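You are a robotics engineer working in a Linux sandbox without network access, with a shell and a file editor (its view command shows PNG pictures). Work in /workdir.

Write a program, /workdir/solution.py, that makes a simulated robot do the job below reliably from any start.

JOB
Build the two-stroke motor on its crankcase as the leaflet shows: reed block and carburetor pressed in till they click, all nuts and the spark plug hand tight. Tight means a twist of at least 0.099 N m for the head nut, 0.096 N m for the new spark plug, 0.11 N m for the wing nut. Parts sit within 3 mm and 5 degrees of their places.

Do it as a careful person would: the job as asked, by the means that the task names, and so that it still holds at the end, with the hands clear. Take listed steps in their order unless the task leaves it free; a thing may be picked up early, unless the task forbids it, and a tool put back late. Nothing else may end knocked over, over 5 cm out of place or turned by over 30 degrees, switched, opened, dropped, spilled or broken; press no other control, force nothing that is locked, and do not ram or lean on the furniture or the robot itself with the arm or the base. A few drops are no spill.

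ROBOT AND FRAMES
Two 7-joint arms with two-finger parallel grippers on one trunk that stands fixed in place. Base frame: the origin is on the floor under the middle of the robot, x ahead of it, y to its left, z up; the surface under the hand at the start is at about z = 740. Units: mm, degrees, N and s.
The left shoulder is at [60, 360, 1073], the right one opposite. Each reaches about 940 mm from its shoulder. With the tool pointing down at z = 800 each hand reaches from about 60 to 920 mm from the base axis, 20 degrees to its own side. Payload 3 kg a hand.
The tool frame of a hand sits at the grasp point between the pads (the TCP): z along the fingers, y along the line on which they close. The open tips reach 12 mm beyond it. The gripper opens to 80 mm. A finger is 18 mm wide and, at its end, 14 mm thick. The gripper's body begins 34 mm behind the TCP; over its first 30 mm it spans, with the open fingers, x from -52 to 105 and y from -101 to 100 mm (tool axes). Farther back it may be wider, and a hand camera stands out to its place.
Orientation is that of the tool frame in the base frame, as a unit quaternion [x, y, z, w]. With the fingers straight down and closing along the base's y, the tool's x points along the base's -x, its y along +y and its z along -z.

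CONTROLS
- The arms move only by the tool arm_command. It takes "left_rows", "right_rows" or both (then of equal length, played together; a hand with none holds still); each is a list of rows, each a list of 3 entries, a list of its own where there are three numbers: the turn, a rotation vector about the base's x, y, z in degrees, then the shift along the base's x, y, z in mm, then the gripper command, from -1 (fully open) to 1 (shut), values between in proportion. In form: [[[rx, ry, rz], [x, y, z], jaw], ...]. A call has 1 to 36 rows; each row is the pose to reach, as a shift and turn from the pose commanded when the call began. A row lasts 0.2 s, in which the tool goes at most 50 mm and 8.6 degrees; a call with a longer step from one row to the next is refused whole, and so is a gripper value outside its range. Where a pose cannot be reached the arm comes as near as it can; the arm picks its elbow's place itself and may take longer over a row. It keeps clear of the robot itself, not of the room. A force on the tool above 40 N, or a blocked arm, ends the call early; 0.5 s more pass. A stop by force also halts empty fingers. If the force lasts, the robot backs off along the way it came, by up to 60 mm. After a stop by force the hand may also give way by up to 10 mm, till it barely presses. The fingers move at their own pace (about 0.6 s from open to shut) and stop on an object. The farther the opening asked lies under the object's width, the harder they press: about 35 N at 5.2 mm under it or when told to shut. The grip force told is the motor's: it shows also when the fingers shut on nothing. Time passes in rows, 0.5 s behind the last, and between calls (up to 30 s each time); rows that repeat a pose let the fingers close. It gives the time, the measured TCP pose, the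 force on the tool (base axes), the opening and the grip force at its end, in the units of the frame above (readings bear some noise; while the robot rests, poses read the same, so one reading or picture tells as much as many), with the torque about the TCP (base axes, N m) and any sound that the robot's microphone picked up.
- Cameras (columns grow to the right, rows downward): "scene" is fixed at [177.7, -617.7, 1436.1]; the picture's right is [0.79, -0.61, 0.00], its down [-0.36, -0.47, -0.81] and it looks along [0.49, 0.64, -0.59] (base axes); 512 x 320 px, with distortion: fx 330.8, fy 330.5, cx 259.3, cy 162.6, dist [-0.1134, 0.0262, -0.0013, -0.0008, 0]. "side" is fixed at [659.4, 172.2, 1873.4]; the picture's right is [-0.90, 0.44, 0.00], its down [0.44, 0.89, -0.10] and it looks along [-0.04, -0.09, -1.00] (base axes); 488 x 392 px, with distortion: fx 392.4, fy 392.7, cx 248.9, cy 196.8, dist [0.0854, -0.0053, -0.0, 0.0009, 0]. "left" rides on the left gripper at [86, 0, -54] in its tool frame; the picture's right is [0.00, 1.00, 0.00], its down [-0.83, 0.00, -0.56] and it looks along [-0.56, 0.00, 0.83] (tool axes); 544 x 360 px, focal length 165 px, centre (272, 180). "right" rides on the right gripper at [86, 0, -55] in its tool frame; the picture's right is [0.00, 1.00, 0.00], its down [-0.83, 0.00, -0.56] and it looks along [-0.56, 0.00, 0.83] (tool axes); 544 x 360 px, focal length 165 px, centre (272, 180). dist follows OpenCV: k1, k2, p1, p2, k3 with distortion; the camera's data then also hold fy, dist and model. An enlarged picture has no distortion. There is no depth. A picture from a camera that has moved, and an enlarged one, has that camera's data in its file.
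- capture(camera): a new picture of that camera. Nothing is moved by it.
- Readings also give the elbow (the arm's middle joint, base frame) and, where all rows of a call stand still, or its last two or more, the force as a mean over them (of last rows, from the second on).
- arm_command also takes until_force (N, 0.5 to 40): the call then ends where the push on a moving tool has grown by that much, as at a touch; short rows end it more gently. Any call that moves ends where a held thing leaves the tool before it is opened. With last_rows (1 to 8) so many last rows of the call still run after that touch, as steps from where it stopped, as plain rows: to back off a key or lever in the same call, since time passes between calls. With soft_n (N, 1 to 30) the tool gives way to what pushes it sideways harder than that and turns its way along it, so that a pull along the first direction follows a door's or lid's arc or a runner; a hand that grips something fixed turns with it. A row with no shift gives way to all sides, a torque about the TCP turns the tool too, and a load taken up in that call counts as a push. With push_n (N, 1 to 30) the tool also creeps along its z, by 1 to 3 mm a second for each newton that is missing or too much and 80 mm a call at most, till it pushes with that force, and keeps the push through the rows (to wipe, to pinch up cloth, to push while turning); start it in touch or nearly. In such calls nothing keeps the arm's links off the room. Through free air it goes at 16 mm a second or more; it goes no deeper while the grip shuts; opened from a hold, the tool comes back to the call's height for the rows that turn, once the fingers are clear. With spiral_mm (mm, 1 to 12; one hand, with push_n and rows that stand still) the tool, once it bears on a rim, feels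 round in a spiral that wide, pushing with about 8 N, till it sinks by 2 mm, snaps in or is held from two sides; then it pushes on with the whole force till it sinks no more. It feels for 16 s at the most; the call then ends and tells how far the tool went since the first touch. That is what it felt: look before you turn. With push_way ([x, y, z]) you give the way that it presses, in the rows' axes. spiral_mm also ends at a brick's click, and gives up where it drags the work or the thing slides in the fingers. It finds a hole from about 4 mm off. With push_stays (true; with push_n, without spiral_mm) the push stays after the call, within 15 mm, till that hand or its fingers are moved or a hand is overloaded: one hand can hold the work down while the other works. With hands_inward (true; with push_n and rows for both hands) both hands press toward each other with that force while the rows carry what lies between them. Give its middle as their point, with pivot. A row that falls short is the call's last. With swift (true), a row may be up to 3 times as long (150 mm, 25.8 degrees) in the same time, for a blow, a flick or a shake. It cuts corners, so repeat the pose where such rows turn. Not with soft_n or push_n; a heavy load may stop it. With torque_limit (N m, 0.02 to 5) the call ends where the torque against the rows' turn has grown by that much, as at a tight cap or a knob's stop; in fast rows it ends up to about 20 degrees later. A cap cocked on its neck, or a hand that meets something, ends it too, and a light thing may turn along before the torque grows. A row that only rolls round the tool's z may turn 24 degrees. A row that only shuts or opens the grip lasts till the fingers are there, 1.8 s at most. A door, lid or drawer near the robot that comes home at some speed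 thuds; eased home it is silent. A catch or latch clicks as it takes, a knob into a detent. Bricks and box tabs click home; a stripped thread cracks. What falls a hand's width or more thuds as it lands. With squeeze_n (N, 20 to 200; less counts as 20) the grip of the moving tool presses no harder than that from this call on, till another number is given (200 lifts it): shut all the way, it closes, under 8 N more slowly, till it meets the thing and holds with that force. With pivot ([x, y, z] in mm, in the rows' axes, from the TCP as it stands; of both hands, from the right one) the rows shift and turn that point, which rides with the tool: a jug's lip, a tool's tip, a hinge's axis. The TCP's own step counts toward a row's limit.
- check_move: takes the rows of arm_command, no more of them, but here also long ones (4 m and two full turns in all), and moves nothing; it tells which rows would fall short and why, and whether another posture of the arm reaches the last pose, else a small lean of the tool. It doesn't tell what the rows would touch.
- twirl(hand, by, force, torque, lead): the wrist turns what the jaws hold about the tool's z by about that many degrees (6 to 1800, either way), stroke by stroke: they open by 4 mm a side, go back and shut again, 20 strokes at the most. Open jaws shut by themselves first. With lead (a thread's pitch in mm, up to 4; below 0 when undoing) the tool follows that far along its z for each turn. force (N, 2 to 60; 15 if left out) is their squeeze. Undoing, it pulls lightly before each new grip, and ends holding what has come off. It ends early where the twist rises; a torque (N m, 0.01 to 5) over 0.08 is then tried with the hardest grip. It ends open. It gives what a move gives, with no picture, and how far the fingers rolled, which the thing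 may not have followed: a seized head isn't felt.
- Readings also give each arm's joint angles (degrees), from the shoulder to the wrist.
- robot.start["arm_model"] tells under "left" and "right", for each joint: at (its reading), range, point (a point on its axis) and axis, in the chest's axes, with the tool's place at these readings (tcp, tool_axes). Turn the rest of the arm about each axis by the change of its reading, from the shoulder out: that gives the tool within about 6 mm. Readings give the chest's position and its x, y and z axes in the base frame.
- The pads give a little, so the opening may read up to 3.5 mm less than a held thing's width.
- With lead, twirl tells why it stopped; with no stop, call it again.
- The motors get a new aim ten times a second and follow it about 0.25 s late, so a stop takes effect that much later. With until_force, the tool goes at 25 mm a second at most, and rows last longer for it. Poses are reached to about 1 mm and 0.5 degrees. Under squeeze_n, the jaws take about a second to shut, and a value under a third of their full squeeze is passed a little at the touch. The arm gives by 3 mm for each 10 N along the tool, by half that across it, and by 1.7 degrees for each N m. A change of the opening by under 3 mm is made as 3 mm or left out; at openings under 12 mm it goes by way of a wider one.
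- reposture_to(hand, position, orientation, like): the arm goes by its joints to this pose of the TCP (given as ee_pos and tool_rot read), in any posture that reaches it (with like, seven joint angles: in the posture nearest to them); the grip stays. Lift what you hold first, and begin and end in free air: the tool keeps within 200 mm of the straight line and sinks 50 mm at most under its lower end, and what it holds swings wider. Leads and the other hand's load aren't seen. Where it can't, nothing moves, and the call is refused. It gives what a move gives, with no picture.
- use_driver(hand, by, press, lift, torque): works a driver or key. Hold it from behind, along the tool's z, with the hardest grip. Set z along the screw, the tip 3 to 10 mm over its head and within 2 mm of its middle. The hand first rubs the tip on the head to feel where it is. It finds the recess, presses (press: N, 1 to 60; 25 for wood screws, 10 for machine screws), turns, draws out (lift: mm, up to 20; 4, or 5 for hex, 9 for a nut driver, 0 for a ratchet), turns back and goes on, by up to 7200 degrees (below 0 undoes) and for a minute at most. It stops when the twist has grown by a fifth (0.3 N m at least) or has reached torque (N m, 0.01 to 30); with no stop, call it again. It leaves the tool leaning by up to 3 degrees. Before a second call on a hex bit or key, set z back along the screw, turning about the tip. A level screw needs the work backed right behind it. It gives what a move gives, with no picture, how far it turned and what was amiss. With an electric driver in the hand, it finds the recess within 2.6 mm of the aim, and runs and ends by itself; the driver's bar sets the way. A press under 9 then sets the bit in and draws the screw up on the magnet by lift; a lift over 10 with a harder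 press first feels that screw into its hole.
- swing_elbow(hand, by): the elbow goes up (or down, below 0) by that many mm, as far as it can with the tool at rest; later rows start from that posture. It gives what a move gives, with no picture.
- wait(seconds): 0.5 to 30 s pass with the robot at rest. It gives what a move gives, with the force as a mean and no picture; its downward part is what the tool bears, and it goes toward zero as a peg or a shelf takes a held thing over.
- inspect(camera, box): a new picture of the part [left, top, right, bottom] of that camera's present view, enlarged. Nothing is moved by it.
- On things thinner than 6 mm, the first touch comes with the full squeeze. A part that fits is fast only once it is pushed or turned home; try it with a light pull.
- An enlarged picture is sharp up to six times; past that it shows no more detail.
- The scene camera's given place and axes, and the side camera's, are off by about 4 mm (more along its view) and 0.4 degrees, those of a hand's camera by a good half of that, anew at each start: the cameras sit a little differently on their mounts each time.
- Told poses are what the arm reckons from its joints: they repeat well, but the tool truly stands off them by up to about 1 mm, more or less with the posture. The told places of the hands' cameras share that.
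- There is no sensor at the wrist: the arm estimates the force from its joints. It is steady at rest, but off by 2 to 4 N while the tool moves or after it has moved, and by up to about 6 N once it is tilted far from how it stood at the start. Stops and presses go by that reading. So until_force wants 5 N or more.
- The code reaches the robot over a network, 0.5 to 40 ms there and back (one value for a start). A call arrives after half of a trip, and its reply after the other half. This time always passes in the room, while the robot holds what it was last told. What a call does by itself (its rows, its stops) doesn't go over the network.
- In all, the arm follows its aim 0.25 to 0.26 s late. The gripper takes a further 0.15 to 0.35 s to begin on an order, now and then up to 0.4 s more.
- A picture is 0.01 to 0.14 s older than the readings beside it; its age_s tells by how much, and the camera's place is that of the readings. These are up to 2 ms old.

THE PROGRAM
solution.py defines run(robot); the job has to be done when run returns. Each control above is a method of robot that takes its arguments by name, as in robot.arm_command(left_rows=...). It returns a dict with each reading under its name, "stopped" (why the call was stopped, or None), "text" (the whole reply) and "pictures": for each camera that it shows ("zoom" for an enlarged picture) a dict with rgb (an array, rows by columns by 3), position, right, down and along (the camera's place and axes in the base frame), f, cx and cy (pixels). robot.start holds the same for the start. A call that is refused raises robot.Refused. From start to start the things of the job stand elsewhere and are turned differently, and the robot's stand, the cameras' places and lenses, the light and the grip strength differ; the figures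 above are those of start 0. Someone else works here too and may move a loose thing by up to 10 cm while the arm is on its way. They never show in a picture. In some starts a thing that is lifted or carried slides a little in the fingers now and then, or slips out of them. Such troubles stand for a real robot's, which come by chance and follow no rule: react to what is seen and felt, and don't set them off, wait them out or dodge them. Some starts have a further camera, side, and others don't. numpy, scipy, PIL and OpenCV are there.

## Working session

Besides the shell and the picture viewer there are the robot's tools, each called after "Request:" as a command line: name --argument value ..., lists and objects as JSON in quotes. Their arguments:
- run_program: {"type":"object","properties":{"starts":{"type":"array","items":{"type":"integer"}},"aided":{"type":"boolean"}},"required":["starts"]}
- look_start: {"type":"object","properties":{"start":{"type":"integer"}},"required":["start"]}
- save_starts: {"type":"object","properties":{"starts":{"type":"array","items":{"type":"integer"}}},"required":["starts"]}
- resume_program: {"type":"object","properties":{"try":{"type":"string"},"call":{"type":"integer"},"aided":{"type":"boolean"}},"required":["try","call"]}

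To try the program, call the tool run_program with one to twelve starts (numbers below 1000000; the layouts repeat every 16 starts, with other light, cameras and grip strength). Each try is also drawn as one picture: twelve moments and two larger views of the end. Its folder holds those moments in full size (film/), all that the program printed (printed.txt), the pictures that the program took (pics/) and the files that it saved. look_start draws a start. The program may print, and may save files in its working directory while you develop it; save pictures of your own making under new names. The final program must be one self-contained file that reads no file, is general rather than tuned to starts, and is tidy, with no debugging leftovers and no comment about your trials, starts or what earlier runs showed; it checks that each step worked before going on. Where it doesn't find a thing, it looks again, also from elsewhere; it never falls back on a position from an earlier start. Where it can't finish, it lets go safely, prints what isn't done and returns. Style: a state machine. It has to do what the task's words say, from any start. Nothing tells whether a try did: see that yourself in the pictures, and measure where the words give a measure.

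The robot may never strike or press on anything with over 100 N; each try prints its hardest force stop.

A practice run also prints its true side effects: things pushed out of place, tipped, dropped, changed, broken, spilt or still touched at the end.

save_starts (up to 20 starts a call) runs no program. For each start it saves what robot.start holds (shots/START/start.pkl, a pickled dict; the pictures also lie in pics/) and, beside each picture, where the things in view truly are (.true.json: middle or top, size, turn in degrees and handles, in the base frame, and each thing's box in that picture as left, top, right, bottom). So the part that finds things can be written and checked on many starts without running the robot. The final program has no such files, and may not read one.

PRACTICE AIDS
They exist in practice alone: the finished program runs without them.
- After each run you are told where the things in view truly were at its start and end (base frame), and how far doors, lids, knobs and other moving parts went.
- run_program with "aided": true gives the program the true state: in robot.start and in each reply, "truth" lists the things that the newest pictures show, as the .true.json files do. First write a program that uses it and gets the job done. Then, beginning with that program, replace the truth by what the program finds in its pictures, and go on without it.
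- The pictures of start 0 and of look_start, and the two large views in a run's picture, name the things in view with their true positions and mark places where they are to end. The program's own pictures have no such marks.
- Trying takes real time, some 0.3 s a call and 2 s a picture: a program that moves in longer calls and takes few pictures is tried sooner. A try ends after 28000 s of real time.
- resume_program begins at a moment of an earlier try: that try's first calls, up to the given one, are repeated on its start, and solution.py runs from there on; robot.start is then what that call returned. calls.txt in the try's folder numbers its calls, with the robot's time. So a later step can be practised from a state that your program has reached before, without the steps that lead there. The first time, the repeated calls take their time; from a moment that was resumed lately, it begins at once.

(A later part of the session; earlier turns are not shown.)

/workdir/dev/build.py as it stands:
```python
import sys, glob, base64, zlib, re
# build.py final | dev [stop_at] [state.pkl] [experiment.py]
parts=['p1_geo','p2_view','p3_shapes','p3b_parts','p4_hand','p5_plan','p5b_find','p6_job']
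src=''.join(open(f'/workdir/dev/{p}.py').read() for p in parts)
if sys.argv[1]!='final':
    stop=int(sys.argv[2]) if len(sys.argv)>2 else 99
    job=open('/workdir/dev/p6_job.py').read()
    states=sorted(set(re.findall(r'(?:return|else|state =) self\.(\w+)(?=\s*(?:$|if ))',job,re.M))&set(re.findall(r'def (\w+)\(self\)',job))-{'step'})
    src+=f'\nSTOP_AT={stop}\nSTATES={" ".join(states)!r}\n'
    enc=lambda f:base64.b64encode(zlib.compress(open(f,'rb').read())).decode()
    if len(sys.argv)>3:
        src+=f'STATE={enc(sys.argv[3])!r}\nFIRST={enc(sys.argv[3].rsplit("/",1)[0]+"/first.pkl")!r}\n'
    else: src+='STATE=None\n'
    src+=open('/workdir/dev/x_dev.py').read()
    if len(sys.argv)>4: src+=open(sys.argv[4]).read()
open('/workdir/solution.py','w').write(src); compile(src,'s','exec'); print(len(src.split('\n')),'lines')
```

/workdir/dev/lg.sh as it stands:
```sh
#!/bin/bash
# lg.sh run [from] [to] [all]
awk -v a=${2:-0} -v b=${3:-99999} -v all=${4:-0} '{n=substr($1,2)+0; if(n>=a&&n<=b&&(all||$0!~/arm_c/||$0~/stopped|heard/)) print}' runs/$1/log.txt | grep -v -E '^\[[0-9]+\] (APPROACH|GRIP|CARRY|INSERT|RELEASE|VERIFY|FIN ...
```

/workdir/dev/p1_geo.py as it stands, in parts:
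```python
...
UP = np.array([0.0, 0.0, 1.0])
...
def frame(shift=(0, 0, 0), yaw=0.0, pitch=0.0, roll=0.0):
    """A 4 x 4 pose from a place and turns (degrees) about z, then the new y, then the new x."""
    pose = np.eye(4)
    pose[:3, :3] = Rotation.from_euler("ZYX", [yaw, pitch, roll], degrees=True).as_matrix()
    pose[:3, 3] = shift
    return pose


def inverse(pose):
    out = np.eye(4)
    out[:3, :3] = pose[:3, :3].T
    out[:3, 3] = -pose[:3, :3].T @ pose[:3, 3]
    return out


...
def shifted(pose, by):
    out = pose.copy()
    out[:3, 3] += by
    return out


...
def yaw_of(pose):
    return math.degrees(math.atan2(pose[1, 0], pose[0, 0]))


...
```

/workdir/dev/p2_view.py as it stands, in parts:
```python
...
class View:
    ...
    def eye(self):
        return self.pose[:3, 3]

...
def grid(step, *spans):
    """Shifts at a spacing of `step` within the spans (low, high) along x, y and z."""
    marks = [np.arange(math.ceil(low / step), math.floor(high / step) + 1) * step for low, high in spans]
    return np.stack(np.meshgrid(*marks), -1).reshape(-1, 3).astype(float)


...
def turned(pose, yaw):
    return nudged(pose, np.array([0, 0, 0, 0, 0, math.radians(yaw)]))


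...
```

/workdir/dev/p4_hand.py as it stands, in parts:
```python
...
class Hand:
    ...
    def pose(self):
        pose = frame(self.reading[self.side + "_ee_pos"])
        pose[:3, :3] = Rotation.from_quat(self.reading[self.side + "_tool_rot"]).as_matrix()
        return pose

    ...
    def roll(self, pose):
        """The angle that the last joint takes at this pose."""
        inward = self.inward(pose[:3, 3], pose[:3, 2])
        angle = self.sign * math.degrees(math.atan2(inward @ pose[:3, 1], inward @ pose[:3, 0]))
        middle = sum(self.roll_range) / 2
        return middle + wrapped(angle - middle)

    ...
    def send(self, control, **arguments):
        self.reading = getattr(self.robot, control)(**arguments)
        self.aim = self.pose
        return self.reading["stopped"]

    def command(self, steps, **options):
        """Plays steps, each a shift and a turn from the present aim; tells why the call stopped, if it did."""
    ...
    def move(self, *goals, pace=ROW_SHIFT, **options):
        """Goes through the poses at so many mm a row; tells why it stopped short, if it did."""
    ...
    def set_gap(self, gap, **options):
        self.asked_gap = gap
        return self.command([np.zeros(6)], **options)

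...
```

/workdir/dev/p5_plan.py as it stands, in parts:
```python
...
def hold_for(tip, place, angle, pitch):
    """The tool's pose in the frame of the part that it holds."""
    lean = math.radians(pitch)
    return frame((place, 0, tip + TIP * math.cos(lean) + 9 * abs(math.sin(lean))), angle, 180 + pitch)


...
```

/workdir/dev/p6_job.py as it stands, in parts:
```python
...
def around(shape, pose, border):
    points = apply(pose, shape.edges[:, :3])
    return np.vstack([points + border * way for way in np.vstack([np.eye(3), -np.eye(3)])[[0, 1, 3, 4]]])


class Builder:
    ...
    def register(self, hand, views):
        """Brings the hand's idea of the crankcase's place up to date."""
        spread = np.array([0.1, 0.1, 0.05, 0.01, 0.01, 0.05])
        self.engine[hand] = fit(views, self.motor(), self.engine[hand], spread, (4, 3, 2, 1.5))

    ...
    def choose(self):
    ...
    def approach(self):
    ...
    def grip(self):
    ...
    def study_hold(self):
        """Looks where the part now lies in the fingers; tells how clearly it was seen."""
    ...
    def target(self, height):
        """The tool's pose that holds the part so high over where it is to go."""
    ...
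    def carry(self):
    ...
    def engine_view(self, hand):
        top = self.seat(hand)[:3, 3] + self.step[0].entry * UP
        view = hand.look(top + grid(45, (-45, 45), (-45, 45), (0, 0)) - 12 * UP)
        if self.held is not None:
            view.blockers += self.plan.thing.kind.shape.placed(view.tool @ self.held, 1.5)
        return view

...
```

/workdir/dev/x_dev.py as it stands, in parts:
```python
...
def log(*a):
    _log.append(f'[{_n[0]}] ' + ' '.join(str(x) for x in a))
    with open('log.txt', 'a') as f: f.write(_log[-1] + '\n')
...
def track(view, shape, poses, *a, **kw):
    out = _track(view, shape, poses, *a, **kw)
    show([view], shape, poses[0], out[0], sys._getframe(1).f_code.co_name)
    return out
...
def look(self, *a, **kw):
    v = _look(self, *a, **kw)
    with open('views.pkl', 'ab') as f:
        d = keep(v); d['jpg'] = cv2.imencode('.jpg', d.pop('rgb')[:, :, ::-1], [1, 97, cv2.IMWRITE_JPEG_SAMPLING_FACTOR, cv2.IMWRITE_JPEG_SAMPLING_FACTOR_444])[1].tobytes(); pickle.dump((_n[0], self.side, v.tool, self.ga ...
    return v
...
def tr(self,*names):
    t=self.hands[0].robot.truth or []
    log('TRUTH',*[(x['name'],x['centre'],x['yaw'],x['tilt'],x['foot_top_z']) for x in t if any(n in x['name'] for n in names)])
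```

```bash
cd /workdir; tail -25 runs/025_start0/log.txt | cut -c1-420
```

```text
[510]   NOTE held [ 0.33  0.07 17.17] slid [ 0.34  0.07 -0.45] [-0.42 -1.18  0.04] 0.49
[510] CARRY wing nut 18
[511]     arm_c r 15  [735.7, -20.8, 976.6] F [0.8, -1.6, 0.0] M [-0.06, 0.17, 0.03] gap 29.8 34.7 t 1477.4 
[512]   fit 4 study_hold WING_NUT (735.04,-21.19,959.47) y-89.9 t0.2 moved [-0.05 -0.02  0.03 -0.09  0.   -0.18] [0.41]
[512]   NOTE held [ 0.38  0.05 17.15] slid [ 0.05 -0.02 -0.03] [0.08 0.   0.18] 0.41
[513]   fit 5 register ? (735.11,80.17,818.94) y-90.0 t0.0 moved [-0.09 -0.28 -0.04  0.   -0.   -0.06] [0.62]
[514]     arm_c r 3  [735.9, -21.6, 950.7] F [0.4, -0.6, 1.3] M [-0.22, 0.13, 0.1] gap 29.8 35.5 t 1478.9 
[515]   fit 6 study_hold WING_NUT (735.26,-21.79,933.48) y-89.8 t0.2 moved [ 0.01 -0.   -0.01  0.04  0.05  0.1 ] [0.46]
[515]   NOTE held [ 0.37  0.05 17.16] slid [-0.01 -0.    0.01] [-0.04  0.05 -0.1 ] 0.46
[516]     arm_c r 3  [735.6, -21.6, 943.6] F [0.0, -2.3, 1.4] M [0.02, 0.02, 0.13] gap 29.8 35.1 t 1480.2 
[517]     arm_c r 4  [735.7, -21.7, 940.3] F [-0.7, -1.7, 1.8] M [0.07, -0.12, 0.01] gap 29.8 34.9 t 1481.5 
[518]     arm_c r 1  [736.0, -21.9, 940.2] F [-0.4, -2.1, 1.2] M [0.08, -0.03, -0.1] gap 39.7 0.0 t 1482.7 
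[519]   fit 7 see WING_NUT (734.69,-21.45,921.17) y-94.2 t0.4 moved [-0.23  0.35  0.01  0.05 -0.6  -4.4 ] [0.49]
[519] nut in tool [ 1.19  0.52 19.28] h [-0.45  0.38  5.22] yaw -94.2 0.49
[519] TRUTH ('reed block', [735.0, -22.0, 821.0], 90.0, 0, [800.0, 841.0]) ('small carburetor', [735.0, -36.0, 879.0], -90.0, 0, [831.0, 927.0]) ('wing nut', [735.0, -22.0, 931.0], -94.0, 0, [922.0, 940.0])
[520]     arm_c r 21  [735.1, -21.3, 939.5] F [0.7, -0.6, 0.0] M [-0.05, 0.08, -0.06] gap 39.7 0.1 t 1487.6 
[521]     arm_c r 1  [734.2, -21.7, 939.8] F [-0.1, -0.2, 0.2] M [-0.04, 0.25, 0.06] gap 39.7 0.1 t 1488.3 
[522]     arm_c r 1 {'squeeze_n': 200} [734.3, -21.6, 939.9] F [0.0, 0.0, 0.2] M [-0.08, 0.22, 0.05] gap 29.8 35.3 t 1489.5 
[523]     arm_c r 3  [734.5, -21.4, 939.9] F [-1.8, -1.3, 8.3] M [-0.13, 0.3, 0.07] gap 29.8 35.2 t 1490.6 
[524]     twirl r 0 {'by': 150, 'force': 30, 'torque': 0.15, 'lead': 0.8} [734.6, -21.5, 939.7] F [0.4, 0.0, 0.1] M [-0.17, -0.15, 0.01] gap 29.8 35.4 t 1495.0 fingers rolled: 60.0 strokes: 1 stopped: it has come off its thread and is still held
[525]     arm_c r 1  [734.4, -21.5, 943.5] F [-0.4, -1.8, 0.5] M [-0.06, 0.0, 0.01] gap 39.7 0.2 t 1496.2 heard: pop
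[526]   fit 8 see WING_NUT (735.48,-22.23,921.88) y-154.5 t0.1 moved [ 0.79 -0.78  0.71  0.3   0.14 -0.36] [0.57]
[526] nut in tool [ 1.11 -0.3  21.65] h [ 0.34 -0.41  5.93] yaw -154.5 0.57
[526] TRUTH ('reed block', [735.0, -22.0, 822.0], 89.0, 0, [801.0, 842.0]) ('small carburetor', [735.0, -37.0, 880.0], -91.0, 0, [832.0, 928.0]) ('wing nut', [735.0, -22.0, 932.0], -154.0, 0, [923.0, 941.0])
[526] END 40
```

```bash
cd /workdir; cat > dev/e1.py <<'EOF'
def EXPERIMENT(self):
    self.choose(); self.approach(); self.grip(); self.carry()
    plan=self.plan; hand=plan.hand; kind=plan.thing.kind
    self.register(hand, [self.engine_view(hand)])
    hand.move(self.target(kind.entry + 8), pace=12); self.study_hold()
    hand.move(self.target(kind.entry + 2), pace=3)
    hand.move(self.target(7), pace=1)
    nut=shifted(hand.pose@self.held,-2*UP); self.held=None
    hand.set_gap(44)
    def see():
        view=hand.look(around(kind.shape,nut,5))
        p,c=track(view,kind.shape,[turned(nut,y) for y in (0,-8,8,-16,16,-24,24)],grid(0.5,(-1,1),(-1,1),(-3,3)),0.5,np.array([1,1,3,.5,.5,10]),np.eye(4))
        log('nut in tool',(inverse(view.tool)@p)[:3,3],'h',(p-self.seat(hand))[:3,3],'yaw',round(yaw_of(p),1),round(c,2)); return p
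    nut=see(); tr(self,'wing','carb','reed')
    hand.move(shifted(hand.aim,18*UP))
    hand.set_gap(7,squeeze_n=200)
    seat=self.seat(hand)
    h=5.0; yaw=yaw_of(nut)
    done=False
    for i in range(16):
        nut=frame(seat[:3,3]+h*UP,yaw)
        goal=min((nut@hold_for(9,0,a,0) for a in (0,180)),key=lambda g:abs(hand.roll(g)+130))
        hand.move(shifted(goal,12*UP))
        hand.move(shifted(goal,1.5*UP),pace=3,until_force=8)
        hand.command([np.zeros(6)]*4,push_n=10)
        log('ROLL',round(hand.roll(hand.pose)),'tip h',round((hand.pose-seat)[2,3]-21,2))
        y0=yaw_of(hand.pose)
        n=2 if i<7 else 18
        for k in range(n):
            m=max(1,180//n//15)
            hand.command([np.array([0,0,0,0,0,-math.radians(180/n*(j+1)/m)]) for j in range(m)],push_n=10)
            if hand.reading[hand.side+'_finger_force']>5 or hand.gap>8.2: done=True; break
        yaw=yaw_of(hand.pose)+(10 if True else 0)
        h=(hand.pose-seat)[2,3]-21
        if done:
            hand.send('wait',seconds=1); hand.set_gap(30); hand.send('wait',seconds=1)
        hand.move(shifted(hand.pose,16*UP),pace=6)
        if i%3==0 or done:
            nut=frame(seat[:3,3]+h*UP,yaw); see(); tr(self,'wing','carb','reed')
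        if done: break
    return None
EOF
python dev/build.py dev 99 runs/019_start0/state_500.pkl dev/e1.py
```

```text
1581 lines
```

Request:
resume_program --try "019_start0" --call 500 --aided true

```text
start 0: the program ran to its end; ended at 1514 s after 41 calls; force stops 0; side effects: none; picture: runs/026_start0/film.png
truly, at the start (base frame, mm): base gasket middle [676.0, 365.0, 761.0], turned -98.0 degrees; finned cylinder middle [785.0, 240.0, 766.0], turned -101.0 degrees; head gasket middle [659.0, 246.0, 761.0], turned -98.0 degrees; cylinder head middle [776.0, 393.0, 754.0], turned -99.0 degrees; head washer middle [607.0, 390.0, 760.0], turned -98.0 degrees; head washer middle [599.0, 340.0, 760.0], turned -98.0 degrees; head washer middle [592.0, 291.0, 760.0], turned -98.0 degrees; head washer middle [585.0, 241.0, 760.0], turned -98.0 degrees; filter dish middle [754.0, -153.0, 745.0], turned -104.0 degrees; pleated filter middle [804.0, -238.0, 754.0], turned -108.0 degrees; filter cover middle [721.0, -350.0, 745.0], turned -101.0 degrees; head nut middle [603.0, -137.0, 746.0], turned -53.0 degrees; head nut middle [674.0, -187.0, 746.0], turned -42.0 degrees; head nut middle [648.0, -97.0, 746.0], turned -31.0 degrees; head nut middle [614.0, -288.0, 746.0], turned -33.0 degrees; new spark plug middle [929.0, -164.0, 789.0], turned -106.0 degrees
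truly, at the end (base frame, mm): finned cylinder middle [735.0, 88.0, 848.0], turned -90.0 degrees; cylinder head middle [735.0, 80.0, 889.0], turned -90.0 degrees; head washer middle [755.0, 54.0, 901.0], turned -39.0 degrees; filter dish middle [736.0, -21.0, 889.0], turned -135.0 degrees; pleated filter middle [736.0, -21.0, 900.0], turned -94.0 degrees; filter cover middle [736.0, -21.0, 912.0], turned -43.0 degrees; head nut middle [755.0, 53.0, 909.0], turned -38.0 degrees; head nut middle [755.0, 107.0, 909.0], turned -2.0 degrees; head nut middle [715.0, 107.0, 909.0], turned 33.0 degrees; head nut middle [715.0, 53.0, 909.0], turned -90.0 degrees; new spark plug middle [735.0, 80.0, 926.0], turned -135.0 degrees; reed block middle [736.0, -21.0, 820.0], turned 90.0 degrees; small carburetor middle [736.0, -36.0, 879.0], turned -90.0 degrees; wing nut middle [736.0, -21.0, 930.0], turned -69.0 degrees; parts block middle [907.0, -239.0, 753.0], turned -106.0 degrees; motor leaflet middle [994.0, 182.0, 873.0], turned -92.0 degrees
```

```bash
cd /workdir; W=250 dev/lg.sh 026_start0 518 999 1
```

```text
[518] arm_c r 2 [734.5, -21.1, 943.3] F [-0.4, -2.0, 1.3] M [0.07, 0.24, -0.03] gap 29.8 34.8 t 1481.1 
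[519] arm_c r 4 [734.4, -21.0, 939.9] F [0.2, -1.3, 1.1] M [-0.07, 0.14, -0.16] gap 29.8 35.2 t 1482.5 
[520] arm_c r 1 [734.3, -21.0, 940.0] F [0.0, -1.3, 1.2] M [-0.06, 0.12, -0.16] gap 43.8 0.0 t 1483.4 
[521] fit 8 see WING_NUT (734.90,-21.39,921.19) y-90.5 t0.8 moved [0.12 -0.23 0.17 -0.07 -0.58 -0.83] [0.5]
[521] nut in tool [-0.46 -0.4 18.88] h [-0.32 0.07 5.21] yaw -90.5 0.5
[521] TRUTH ('reed block', [735.0, -22.0, 821.0], 90.0, 0, [800.0, 841.0]) ('small carburetor', [735.0, -36.0, 879.0], -90.0, 0, [831.0, 927.0]) ('wing nut', [735.0, -22.0, 931.0], -90.0, 0, [922.0, 940.0])
[522] arm_c r 1 [734.7, -21.9, 957.4] F [-0.4, -0.5, -0.1] M [-0.28, 0.02, 0.01] gap 43.8 0.2 t 1484.3 
[523] arm_c r 1 {'squeeze_n': 200} [734.4, -21.6, 957.5] F [-0.4, -0.4, 0.2] M [-0.29, -0.06, -0.04] gap 7.4 0.1 t 1485.5 
[524] arm_c r 12 [735.4, -21.6, 954.2] F [0.4, -0.4, 0.4] M [-0.05, 0.08, 0.06] gap 7.4 0.0 t 1488.4 
[525] arm_c r 4 {'until_force': 8} [735.7, -21.6, 943.5] F [0.7, -0.8, 2.1] M [-0.03, 0.11, -0.11] gap 7.4 0.1 t 1489.8 
[526] arm_c r 4 {'push_n': 10} [736.0, -21.4, 943.0] F [-1.8, -2.1, 9.5] M [-0.06, 0.08, 0.0] gap 7.4 0.1 t 1491.1 
[526] ROLL -63 tip h 6.01
[527] arm_c r 6 {'push_n': 10} [736.4, -21.8, 943.0] F [0.3, -1.7, 9.3] M [-0.12, -0.11, 0.09] gap 7.4 0.1 t 1492.9 
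[528] arm_c r 6 {'push_n': 10} [736.8, -22.2, 942.6] F [0.1, -2.5, 8.8] M [-0.09, 0.16, 0.03] gap 7.7 0.0 t 1495.1 heard: pop, pop
[529] arm_c r 3 [735.8, -21.9, 951.3] F [0.5, -1.3, -0.5] M [-0.04, 0.26, -0.1] gap 7.7 0.0 t 1496.3 heard: snap
[530] fit 9 see WING_NUT (735.71,-20.19,921.44) y89.0 t0.6 moved [0.49 1.27 -0.16 -0.56 -0.2 -10.32] [0.37]
[530] nut in tool [1.4 -0.67 30.25] h [0.49 1.27 5.45] yaw 89.0 0.37
[530] TRUTH ('reed block', [735.0, -22.0, 820.0], 91.0, 0, [800.0, 841.0]) ('small carburetor', [736.0, -36.0, 879.0], -90.0, 0, [831.0, 926.0]) ('wing nut', [735.0, -22.0, 930.0], 89.0, 0, [921.0, 939.0])
[531] arm_c r 21 [735.9, -20.9, 954.9] F [-0.1, -1.0, 0.3] M [-0.24, 0.24, 0.02] gap 7.7 0.0 t 1501.2 
[532] arm_c r 3 [735.8, -21.0, 955.4] F [0.2, -1.7, 1.7] M [-0.03, -0.02, 0.03] gap 7.7 0.1 t 1502.3 
[533] arm_c r 4 {'until_force': 8} [735.3, -21.3, 944.7] F [-0.6, -2.0, 2.1] M [-0.14, 0.07, -0.02] gap 7.7 0.1 t 1503.7 
[534] arm_c r 4 {'push_n': 10} [735.5, -21.3, 942.6] F [-2.4, -2.7, 8.9] M [-0.01, 0.02, 0.02] gap 7.7 0.2 t 1505.0 
[534] ROLL -73 tip h 5.61
[535] arm_c r 6 {'push_n': 10} [736.5, -21.7, 942.5] F [-2.1, -2.8, 9.3] M [-0.2, 0.11, -0.08] gap 7.7 0.2 t 1506.8 
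[536] arm_c r 6 {'push_n': 10} [735.8, -22.3, 942.4] F [-1.8, -3.2, 10.9] M [-0.06, -0.08, 0.05] gap 8.3 1.9 t 1508.5 
[537] wait r 0 {'seconds': 1} [735.8, -22.4, 942.4] F [-1.5, -2.9, 10.4] M [-0.02, -0.1, 0.01] gap 8.3 1.2 t 1510.1 
[538] arm_c r 1 [735.9, -22.8, 942.4] F [0.1, -1.2, 1.0] M [-0.2, 0.12, 0.07] gap 29.8 0.2 t 1511.5 
[539] wait r 0 {'seconds': 1} [735.9, -22.7, 942.6] F [0.1, -1.3, 0.9] M [-0.2, 0.14, 0.07] gap 29.8 0.0 t 1513.0 
[540] arm_c r 3 [735.4, -21.4, 952.4] F [-0.9, -1.5, 1.5] M [-0.05, 0.1, -0.12] gap 29.8 0.1 t 1514.2 
[541] fit 10 see WING_NUT (735.19,-19.39,920.78) y111.0 t0.3 moved [-0.03 2.08 -0.62 0.13 0.28 1.83] [0.44]
[541] nut in tool [1.85 -0.37 31.79] h [-0.03 2.08 4.79] yaw 111.0 0.44
[541] TRUTH ('reed block', [736.0, -21.0, 820.0], 90.0, 0, [800.0, 841.0]) ('small carburetor', [736.0, -36.0, 879.0], -90.0, 0, [831.0, 926.0]) ('wing nut', [736.0, -21.0, 930.0], -69.0, 0, [921.0, 939.0])
[541] END 71
```

```bash
cd /workdir; grep -H "twirl r" runs/*/log.txt | cut -c1-330 | head; grep -c "twirl l" runs/*/log.txt | grep -v ":0"; for r in 019 020 021 022 023 024; do echo == $r; grep -E "heard" runs/${r}_start0/log.txt | sed -E 's/ +/ /g' | cut -c1-200 | head -12; done
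```

```text
runs/015_start0/log.txt:[329]     twirl r 0 {'by': 1800, 'force': 15, 'torque': 0.16, 'lead': 1.0} [715.3, 53.2, 919.0] F [-1.1, -1.5, -0.9] M [-0.19, 0.1, -0.02] gap 22.7 0.1 t 1023.5 fingers rolled: 1001.0 strokes: 7
runs/015_start0/log.txt:[330]     twirl r 0 {'by': 1800, 'force': 15, 'torque': 0.16, 'lead': 1.0} [714.1, 53.7, 917.6] F [-0.2, -1.2, -0.5] M [0.01, 0.09, -0.04] gap 21.8 0.1 t 1083.0 fingers rolled: 900.0 strokes: 6
runs/015_start0/log.txt:[331]     twirl r 0 {'by': 1800, 'force': 15, 'torque': 0.16, 'lead': 1.0} [714.8, 53.1, 915.3] F [-0.1, -1.2, 0.3] M [-0.21, 0.1, -0.01] gap 21.8 0.0 t 1117.8 fingers rolled: 261.0 strokes: 4 stopped: the twist at the wrist rose to the torque asked for
runs/019_start0/log.txt:[519]     twirl r 0 {'by': 1800, 'force': 15, 'torque': 0.16, 'lead': 1.0} [735.3, -21.5, 937.9] F [-1.3, -2.6, 1.6] M [0.04, 0.17, -0.17] gap 30.1 20.4 t 1497.7 heard: snap fingers rolled: 87.0 strokes: 2 stopped: it has come off its thread and is still held
runs/021_start0/log.txt:[523]     twirl r 0 {'by': 400, 'force': 6, 'torque': 0.14, 'lead': 0.8} [734.9, -21.3, 937.3] F [0.0, -1.1, 0.6] M [-0.09, 0.01, 0.17] gap 30.1 20.9 t 1490.3 heard: pop fingers rolled: 60.0 strokes: 1 stopped: it has come off its thread and is still held
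runs/025_start0/log.txt:[524]     twirl r 0 {'by': 150, 'force': 30, 'torque': 0.15, 'lead': 0.8} [734.6, -21.5, 939.7] F [0.4, 0.0, 0.1] M [-0.17, -0.15, 0.01] gap 29.8 35.4 t 1495.0 fingers rolled: 60.0 strokes: 1 stopped: it has come off its thread and is still held
runs/012_start0/log.txt:3
runs/012_start4/log.txt:3
runs/012_start7/log.txt:1
runs/012_start9/log.txt:3
runs/014_start7/log.txt:10
runs/015_start0/log.txt:10
runs/016_start0/log.txt:2
== 019
[404] arm_c r 20 {'until_force': 30} [735.0, -21.6, 842.2] F [-15.5, -6.9, 26.4] M [-0.32, 0.22, 0.03] gap 28.2 22.2 t 1330.1 heard: snap
[427] arm_c r 20 {'until_force': 30} [735.8, -21.4, 898.2] F [-7.3, -6.6, 23.0] M [-0.26, 0.11, 0.14] gap 4.2 35.3 t 1366.5 heard: snap
[518] arm_c r 12 {'until_force': 6} [735.4, -21.3, 937.8] F [-1.1, -1.9, 1.4] M [-0.07, 0.23, -0.13] gap 29.8 34.6 t 1483.2 heard: pop, pop stopped in row 11 (right hand): the force on the tool change
[519] twirl r 0 {'by': 1800, 'force': 15, 'torque': 0.16, 'lead': 1.0} [735.3, -21.5, 937.9] F [-1.3, -2.6, 1.6] M [0.04, 0.17, -0.17] gap 30.1 20.4 t 1497.7 heard: snap fingers rolled: 87.0 strokes: 
== 020
[525] arm_c r 3 [735.3, -21.5, 937.5] F [-0.5, -1.2, -0.1] M [-0.17, 0.23, -0.05] gap 29.8 35.1 t 1489.0 heard: pop
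== 021
[523] twirl r 0 {'by': 400, 'force': 6, 'torque': 0.14, 'lead': 0.8} [734.9, -21.3, 937.3] F [0.0, -1.1, 0.6] M [-0.09, 0.01, 0.17] gap 30.1 20.9 t 1490.3 heard: pop fingers rolled: 60.0 strokes: 1 st
== 022
[440] arm_c r 4 [736.5, -21.6, 926.1] F [-0.4, -0.6, 0.5] M [-0.07, 0.11, -0.02] gap 3.8 34.5 t 1385.3 heard: pop
[441] arm_c r 1 [736.5, -21.9, 926.1] F [0.6, -0.5, 0.9] M [-0.17, 0.15, 0.13] gap 19.8 0.1 t 1386.4 heard: snap
[452] arm_c r 4 [734.6, -22.5, 922.6] F [0.2, -2.0, 0.6] M [0.3, -0.12, 0.06] gap 4.2 35.3 t 1401.7 heard: pop
[453] arm_c r 1 [734.6, -22.5, 922.6] F [-0.1, -2.7, 0.5] M [0.23, -0.08, 0.06] gap 20.2 0.1 t 1402.8 heard: snap
== 023
== 024
```

```bash
cd /workdir; W=150 dev/lg.sh 022_start0 436 470 1 | sed -E 's/ t [0-9.]+//' ; echo; W=150 dev/lg.sh 023_start0 436 475 1 | sed -E 's/ t [0-9.]+//'
```

```text
[436] arm_c r 4 [735.2, -21.8, 926.2] F [0.3, -0.3, 0.8] M [-0.2, 0.22, -0.01] gap 19.5 0.0 
[437] arm_c r 1 [735.1, -21.9, 926.2] F [-0.7, -0.9, 1.0] M [-0.23, 0.2, 0.01] gap 3.8 35.0 
[438] arm_c r 4 [735.1, -21.9, 926.2] F [-0.7, -1.0, 1.1] M [-0.22, 0.19, 0.0] gap 3.8 35.8 
[439] arm_c r 4 [735.1, -21.9, 926.2] F [-0.8, -1.0, 1.1] M [-0.22, 0.2, 0.01] gap 3.8 34.4 
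[440] arm_c r 4 [736.5, -21.6, 926.1] F [-0.4, -0.6, 0.5] M [-0.07, 0.11, -0.02] gap 3.8 34.5 heard: pop
[441] arm_c r 1 [736.5, -21.9, 926.1] F [0.6, -0.5, 0.9] M [-0.17, 0.15, 0.13] gap 19.8 0.1 heard: snap
[442] arm_c r 3 [735.5, -21.3, 939.9] F [-0.2, -0.8, -0.7] M [0.01, 0.1, 0.02] gap 19.8 0.0 
[443] arm_c r 1 [735.5, -21.4, 939.8] F [-0.3, -0.8, -0.6] M [-0.01, 0.09, 0.04] gap 0.0 27.3 
[444] arm_c r 12 {'until_force': 28} [736.2, -21.2, 938.7] F [-3.0, -2.1, 9.2] M [-0.18, 0.06, 0.06] gap 0.0 26.7 
[445] arm_c r 1 [735.1, -21.3, 938.6] F [2.2, 0.1, 3.9] M [-0.16, 0.15, 0.08] gap 0.0 27.1 
[446] arm_c r 1 [735.0, -21.4, 938.5] F [-0.3, 0.1, -0.6] M [-0.15, 0.14, 0.12] gap 19.8 0.1 
[447] arm_c r 3 [734.7, -22.2, 922.7] F [-0.2, -2.1, 1.0] M [0.2, -0.18, -0.01] gap 19.8 0.0 
[447] TEST y
[448] arm_c r 4 [734.8, -22.0, 922.8] F [-0.1, -2.1, 0.8] M [0.21, -0.16, 0.0] gap 19.8 0.1 
[449] arm_c r 1 [735.3, -22.1, 922.5] F [2.0, -2.1, 0.7] M [0.24, -0.24, 0.1] gap 4.2 35.5 
[450] arm_c r 4 [735.3, -22.1, 922.5] F [2.3, -2.2, 0.8] M [0.23, -0.25, 0.09] gap 4.2 35.2 
[451] arm_c r 4 [735.3, -22.0, 922.5] F [2.3, -2.4, 0.8] M [0.24, -0.26, 0.09] gap 4.2 35.0 
[452] arm_c r 4 [734.6, -22.5, 922.6] F [0.2, -2.0, 0.6] M [0.3, -0.12, 0.06] gap 4.2 35.3 heard: pop
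[453] arm_c r 1 [734.6, -22.5, 922.6] F [-0.1, -2.7, 0.5] M [0.23, -0.08, 0.06] gap 20.2 0.1 heard: snap
[454] arm_c r 4 [734.8, -21.4, 940.6] F [-0.3, -2.0, -1.3] M [-0.03, 0.19, -0.06] gap 20.2 0.0 
[455] arm_c r 1 [734.8, -21.3, 940.5] F [-0.4, -2.0, -1.3] M [-0.02, 0.18, -0.06] gap 0.0 26.8 
[456] arm_c r 12 {'until_force': 28} [735.0, -21.2, 938.6] F [-3.6, -3.0, 8.8] M [0.01, 0.01, -0.06] gap 0.0 26.7 
[457] arm_c r 1 [735.2, -21.3, 938.7] F [-3.4, -1.4, 4.7] M [0.05, 0.07, -0.09] gap 0.0 26.2 
[458] arm_c r 1 [735.1, -21.4, 938.6] F [-0.7, -1.2, -0.4] M [-0.02, 0.0, -0.12] gap 19.8 0.1 
[459] arm_c r 3 [735.2, -21.4, 922.5] F [0.2, -1.0, 2.1] M [-0.08, -0.05, 0.08] gap 19.8 0.0 
[459] TEST z
[460] arm_c r 4 [735.3, -21.3, 922.6] F [0.2, -1.0, 2.0] M [-0.09, -0.04, 0.08] gap 19.8 0.0 
[461] arm_c r 1 [734.9, -21.3, 922.7] F [-2.3, 0.3, 1.9] M [-0.11, -0.09, 0.1] gap 3.8 35.2 
[462] arm_c r 4 [734.9, -21.3, 922.7] F [-2.3, 0.4, 1.8] M [-0.11, -0.07, 0.09] gap 3.8 35.5 
[463] arm_c r 4 [734.9, -21.3, 922.7] F [-2.2, 0.8, 1.7] M [-0.1, -0.09, 0.11] gap 3.8 35.1 
[464] arm_c r 4 [734.9, -21.3, 922.7] F [-2.2, 0.7, 1.6] M [-0.09, -0.1, 0.11] gap 3.8 34.7 
[465] arm_c r 4 [734.9, -21.4, 922.7] F [-2.0, 1.1, -0.2] M [-0.07, -0.11, 0.1] gap 3.8 35.5 
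[466] arm_c r 4 [734.9, -21.4, 922.7] F [-1.6, 1.4, -2.1] M [-0.07, -0.13, 0.11] gap 3.8 35.2 
[467] arm_c r 4 [734.8, -21.4, 922.7] F [-1.5, 1.4, -2.1] M [-0.05, -0.13, 0.1] gap 3.8 35.5 
[468] arm_c r 4 [734.8, -21.4, 922.7] F [-1.1, 1.7, -3.7] M [-0.05, -0.13, 0.12] gap 3.8 34.6 
[469] arm_c r 4 [734.8, -21.4, 922.7] F [-0.5, 2.0, -5.2] M [-0.04, -0.15, 0.1] gap 3.8 35.1 
[470] arm_c r 4 [734.8, -21.5, 922.7] F [0.0, 2.4, -6.6] M [-0.03, -0.16, 0.1] gap 3.8 35.2 
```

```bash
cd /workdir; W=135 dev/lg.sh 024_start0 434 490 1 | sed -E 's/ t [0-9.]+//; s/arm_c r//' | head -60; W=135 dev/lg.sh 023_start0 434 490 1 | sed -E 's/ t [0-9.]+//; s/arm_c r//'| head -30
```

```text
[434]  23 [735.2, -20.9, 956.2] F [-0.7, -0.6, 1.1] M [0.0, 0.19, 0.05] gap 19.5 0.1 
[435]  5 [735.4, -21.3, 956.0] F [-0.2, -1.2, 0.9] M [0.23, 0.15, 0.13] gap 19.5 0.1 
[436]  6 [735.5, -21.6, 926.6] F [0.8, -1.1, 0.1] M [-0.04, 0.24, -0.13] gap 19.5 0.1 
[437]  1 [735.7, -21.6, 926.7] F [0.1, -1.2, -0.2] M [-0.03, 0.02, 0.1] gap 19.5 0.2 
[437] R -3 [735.7, -21.6, 926.7] [32.9, 47.2, -9.4, 69.4, 7.5, 64.0, 29.3] 0.1 
[438]  1 [735.8, -21.9, 925.6] F [0.6, -0.8, 0.0] M [-0.07, 0.06, -0.19] gap 19.5 0.1 
[438] R -3 [735.8, -21.9, 925.6] [33.2, 47.3, -9.9, 69.4, 7.9, 63.9, 32.1] -0.19 
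[439]  2 [735.5, -21.2, 926.9] F [0.7, -1.1, 1.0] M [-0.01, 0.25, 0.04] gap 19.5 0.1 
[439] R -10 [735.5, -21.2, 926.9] [34.3, 47.2, -11.5, 69.5, 9.2, 64.0, 41.6] 0.04 
[440]  4 [735.0, -21.0, 926.0] F [0.4, -2.2, 0.8] M [0.15, 0.2, -0.05] gap 19.5 0.0 
[440] R -30 [735.0, -21.0, 926.0] [37.4, 47.8, -16.1, 69.5, 13.0, 64.3, 69.9] -0.05 
[441]  6 [735.6, -21.7, 926.3] F [-0.4, -1.4, 0.2] M [0.02, 0.04, 0.11] gap 19.5 0.0 
[442] R -45 [735.6, -21.7, 926.3] [41.6, 49.2, -22.9, 69.0, 18.9, 65.4, 112.4] 0.11 -0.32
[443]  6 [735.6, -21.7, 926.4] F [-0.3, -0.7, -0.2] M [-0.24, 0.01, -0.02] gap 19.5 0.0 
[444] R -45 [735.6, -21.7, 926.4] [65.5, 83.7, -90.0, 64.9, 84.4, 92.7, 118.7] -0.02 -0.09
[445]  6 [735.6, -21.7, 926.4] F [-0.2, -0.7, -0.2] M [-0.25, 0.01, -0.03] gap 19.5 0.1 
[446] R -45 [735.6, -21.7, 926.4] [65.6, 83.7, -90.0, 64.9, 84.4, 92.7, 118.7] -0.03 -0.16
[447]  6 [735.7, -21.6, 926.0] F [0.2, -1.3, 1.0] M [-0.22, -0.04, -0.01] gap 19.5 0.0 
[448] R 45 [735.7, -21.6, 926.0] [65.5, 82.5, -88.2, 64.9, 82.5, 91.6, 73.6] -0.01 -0.08
[449]  12 [735.3, -21.7, 926.2] F [-0.1, -1.4, 0.2] M [-0.17, 0.12, -0.12] gap 19.5 0.0 
[450] R 90 [735.3, -21.7, 926.2] [65.5, 81.3, -86.5, 65.1, 80.8, 90.6, -16.2] -0.12 -0.57
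[451]  6 [735.4, -21.6, 926.1] F [-0.4, -1.2, -0.2] M [-0.13, -0.04, -0.05] gap 19.5 0.1 
[452] R 45 [735.4, -21.6, 926.1] [65.6, 81.1, -86.2, 65.2, 80.4, 90.3, -61.1] -0.05 0.14
[453]  6 [735.3, -21.9, 925.6] F [0.6, -1.0, 0.8] M [-0.15, 0.11, 0.06] gap 19.5 0.0 
[454] R -45 [735.3, -21.9, 925.6] [65.7, 81.3, -86.5, 65.3, 80.6, 90.3, -16.2] 0.06 0.05
[455]  6 [735.5, -21.8, 926.0] F [0.1, -1.3, 0.8] M [-0.18, -0.08, -0.02] gap 19.5 0.0 
[456] R -45 [735.5, -21.8, 926.0] [65.7, 82.7, -88.4, 65.1, 82.4, 91.4, 28.8] -0.02 0.02
[457]  4 [734.8, -21.0, 925.9] F [0.3, -1.8, -0.8] M [0.09, 0.18, -0.06] gap 19.5 0.0 
[457] TEST x
[458]  4 [734.7, -21.2, 925.8] F [0.4, -1.8, -0.7] M [0.08, 0.18, -0.08] gap 19.5 0.0 
[459]  1 [734.7, -21.4, 925.9] F [0.1, -2.7, -0.3] M [0.12, 0.19, -0.06] gap 3.8 34.9 
[460]  6 [734.8, -21.3, 925.8] F [-1.6, -3.1, 9.7] M [0.12, 0.29, -0.06] gap 3.8 34.9 
[461]  4 [734.9, -21.3, 925.8] F [-4.8, -5.2, 10.2] M [0.14, 0.24, -0.01] gap 3.8 35.1 
[462]  4 [735.0, -21.4, 925.8] F [-7.6, -5.0, 10.4] M [0.15, 0.23, -0.02] gap 3.8 34.7 
[463]  4 [735.0, -21.4, 925.8] F [-7.2, -4.8, 10.4] M [0.15, 0.25, 0.0] gap 3.8 35.1 
[464]  4 [735.1, -21.4, 925.8] F [-12.8, -6.3, 11.0] M [0.12, 0.24, -0.01] gap 3.8 34.6 
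[465]  4 [735.1, -21.4, 925.8] F [-12.9, -6.4, 11.0] M [0.11, 0.24, -0.01] gap 3.8 34.8 
[466]  4 [735.2, -21.4, 925.8] F [-15.2, -5.9, 11.3] M [0.12, 0.26, -0.02] gap 3.8 35.2 
[467]  4 [735.3, -21.3, 925.8] F [-18.0, -7.9, 11.6] M [0.12, 0.28, -0.03] gap 3.8 35.5 
[468]  4 [735.3, -21.3, 925.9] F [-17.8, -7.9, 11.6] M [0.11, 0.29, -0.05] gap 3.8 34.5 
[469]  4 [735.5, -21.3, 925.9] F [-20.2, -7.5, 11.8] M [0.12, 0.32, -0.02] gap 3.8 34.9 
[470]  1 [735.3, -21.2, 925.9] F [0.4, -1.7, -0.7] M [0.13, 0.11, -0.06] gap 19.8 0.2 
[471]  1 [739.0, -21.6, 920.2] F [-0.9, -1.3, 0.2] M [-0.31, -0.05, -0.05] gap 19.8 0.1 
[471] TEST y
[472]  4 [739.0, -21.3, 920.6] F [-1.0, -1.1, 0.1] M [-0.35, -0.07, -0.03] gap 19.8 0.0 
[473]  1 [738.9, -21.3, 920.6] F [-0.9, -1.2, 0.1] M [-0.35, -0.07, 0.0] gap 3.8 34.8 
[474]  6 [739.0, -21.3, 920.5] F [-2.2, -1.6, 10.6] M [-0.38, 0.09, 0.0] gap 3.8 35.2 
[475]  4 [739.1, -21.3, 920.5] F [-2.1, -1.7, 10.6] M [-0.36, 0.08, -0.01] gap 3.8 35.4 
[476]  4 [739.1, -21.5, 920.5] F [-1.7, 0.2, 10.6] M [-0.27, 0.09, -0.05] gap 3.8 35.1 
[477]  4 [739.1, -21.5, 920.5] F [-1.4, 0.3, 10.6] M [-0.27, 0.11, -0.05] gap 3.8 35.4 
[478]  4 [739.1, -21.6, 920.6] F [1.2, 2.4, 10.3] M [-0.27, 0.1, -0.12] gap 3.8 35.1 
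[479]  4 [739.2, -21.6, 920.6] F [-0.7, 3.0, 10.5] M [-0.25, 0.1, -0.13] gap 3.8 35.3 
[480]  4 [739.2, -21.6, 920.6] F [-0.4, 3.2, 10.4] M [-0.27, 0.13, -0.12] gap 3.8 34.5 
[481]  4 [739.2, -21.6, 920.6] F [1.9, 5.2, 10.0] M [-0.26, 0.1, -0.13] gap 3.8 35.0 
[482]  4 [739.2, -21.6, 920.6] F [2.1, 5.0, 10.0] M [-0.26, 0.09, -0.13] gap 3.8 34.8 
[483]  4 [739.3, -21.7, 920.6] F [2.7, 7.6, 9.8] M [-0.28, 0.1, -0.14] gap 3.8 35.4 
[484]  1 [739.2, -21.3, 920.5] F [-0.3, -1.1, 0.3] M [-0.25, 0.0, -0.08] gap 19.8 0.0 
[484] END 85
```

```bash
cd /workdir; cat > dev/e1.py <<'EOF'
def EXPERIMENT(self):
    self.choose(); self.approach(); self.grip(); self.carry()
    plan=self.plan; hand=plan.hand; kind=plan.thing.kind
    self.register(hand, [self.engine_view(hand)])
    hand.move(self.target(kind.entry + 8), pace=12); self.study_hold()
    hand.move(self.target(kind.entry + 2), pace=3)
    hand.move(self.target(7), pace=1)
    nut=shifted(hand.pose@self.held,-2*UP); self.held=None
    hand.set_gap(44)
    def see():
        view=hand.look(around(kind.shape,nut,5))
        p,c=track(view,kind.shape,[turned(nut,y) for y in (0,-8,8,-16,16,-24,24)],grid(0.5,(-1,1),(-1,1),(-3,3)),0.5,np.array([.3,.3,3,.5,.5,10]),np.eye(4))
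        log('nut h',(p-self.seat(hand))[:3,3],'yaw',round(yaw_of(p),1),round(c,2)); return p
    nut=see(); tr(self,'wing','carb','reed')
    hand.move(shifted(hand.aim,18*UP))
    hand.set_gap(8,squeeze_n=200)
    seat=self.seat(hand)
    h=5.0; yaw=yaw_of(nut)
    for i in range(9):
        nut=frame(seat[:3,3]+h*UP,yaw)
        goal=min((nut@hold_for(11,0,a,0) for a in (0,180)),key=lambda g:abs(hand.roll(g)+100))
        hand.move(shifted(goal,11*UP))
        hand.move(goal,pace=4)
        turn=min(200,45-hand.roll(goal))
        hand.command([np.array([0,0,0,0,0,-math.radians(turn*(j+1)/12)]) for j in range(12)] if turn<179 else [np.array([0,0,0,0,0,-math.radians(turn*(j+1)/12)]) for j in range(12)])
        yaw=yaw_of(hand.pose)+18
        h-=0.8*(turn-18)/360
        log('ROLL',round(hand.roll(goal)),round(hand.roll(hand.pose)),'h',round(h,2),'yaw',round(yaw))
        hand.move(shifted(hand.aim,12*UP),pace=6)
        if i%2==0:
            nut=frame(seat[:3,3]+h*UP,yaw); see(); tr(self,'wing','carb','reed')
    return None
EOF
python dev/build.py dev 99 runs/019_start0/state_500.pkl dev/e1.py
```

```text
1572 lines
```

Request:
resume_program --try "019_start0" --call 500 --aided true

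```text
start 0: the program ran to its end; ended at 1583 s after 70 calls; force stops 0; side effects: none; picture: runs/027_start0/film.png
truly, at the start (base frame, mm): base gasket middle [676.0, 365.0, 761.0], turned -98.0 degrees; finned cylinder middle [785.0, 240.0, 766.0], turned -101.0 degrees; head gasket middle [659.0, 246.0, 761.0], turned -98.0 degrees; cylinder head middle [776.0, 393.0, 754.0], turned -99.0 degrees; head washer middle [607.0, 390.0, 760.0], turned -98.0 degrees; head washer middle [599.0, 340.0, 760.0], turned -98.0 degrees; head washer middle [592.0, 291.0, 760.0], turned -98.0 degrees; head washer middle [585.0, 241.0, 760.0], turned -98.0 degrees; filter dish middle [754.0, -153.0, 745.0], turned -104.0 degrees; pleated filter middle [804.0, -238.0, 754.0], turned -108.0 degrees; filter cover middle [721.0, -350.0, 745.0], turned -101.0 degrees; head nut middle [603.0, -137.0, 746.0], turned -53.0 degrees; head nut middle [674.0, -187.0, 746.0], turned -42.0 degrees; head nut middle [648.0, -97.0, 746.0], turned -31.0 degrees; head nut middle [614.0, -288.0, 746.0], turned -33.0 degrees; new spark plug middle [929.0, -164.0, 789.0], turned -106.0 degrees
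truly, at the end (base frame, mm): base gasket middle [735.0, 80.0, 821.0], turned -90.0 degrees; finned cylinder middle [735.0, 88.0, 848.0], turned -90.0 degrees; head gasket middle [735.0, 80.0, 874.0], turned -90.0 degrees; cylinder head middle [735.0, 80.0, 889.0], turned -90.0 degrees; head washer middle [755.0, 107.0, 901.0], turned 6.0 degrees; head washer middle [715.0, 53.0, 901.0], turned 22.0 degrees; head washer middle [715.0, 108.0, 901.0], turned -24.0 degrees; head washer middle [755.0, 54.0, 901.0], turned -39.0 degrees; filter dish middle [736.0, -21.0, 889.0], turned -134.0 degrees; pleated filter middle [736.0, -22.0, 900.0], turned -93.0 degrees; filter cover middle [735.0, -22.0, 912.0], turned -41.0 degrees; head nut middle [755.0, 53.0, 909.0], turned -38.0 degrees; head nut middle [755.0, 107.0, 909.0], turned -2.0 degrees; head nut middle [715.0, 107.0, 909.0], turned 33.0 degrees; head nut middle [715.0, 53.0, 909.0], turned -90.0 degrees; new spark plug middle [735.0, 80.0, 926.0], turned -135.0 degrees
```

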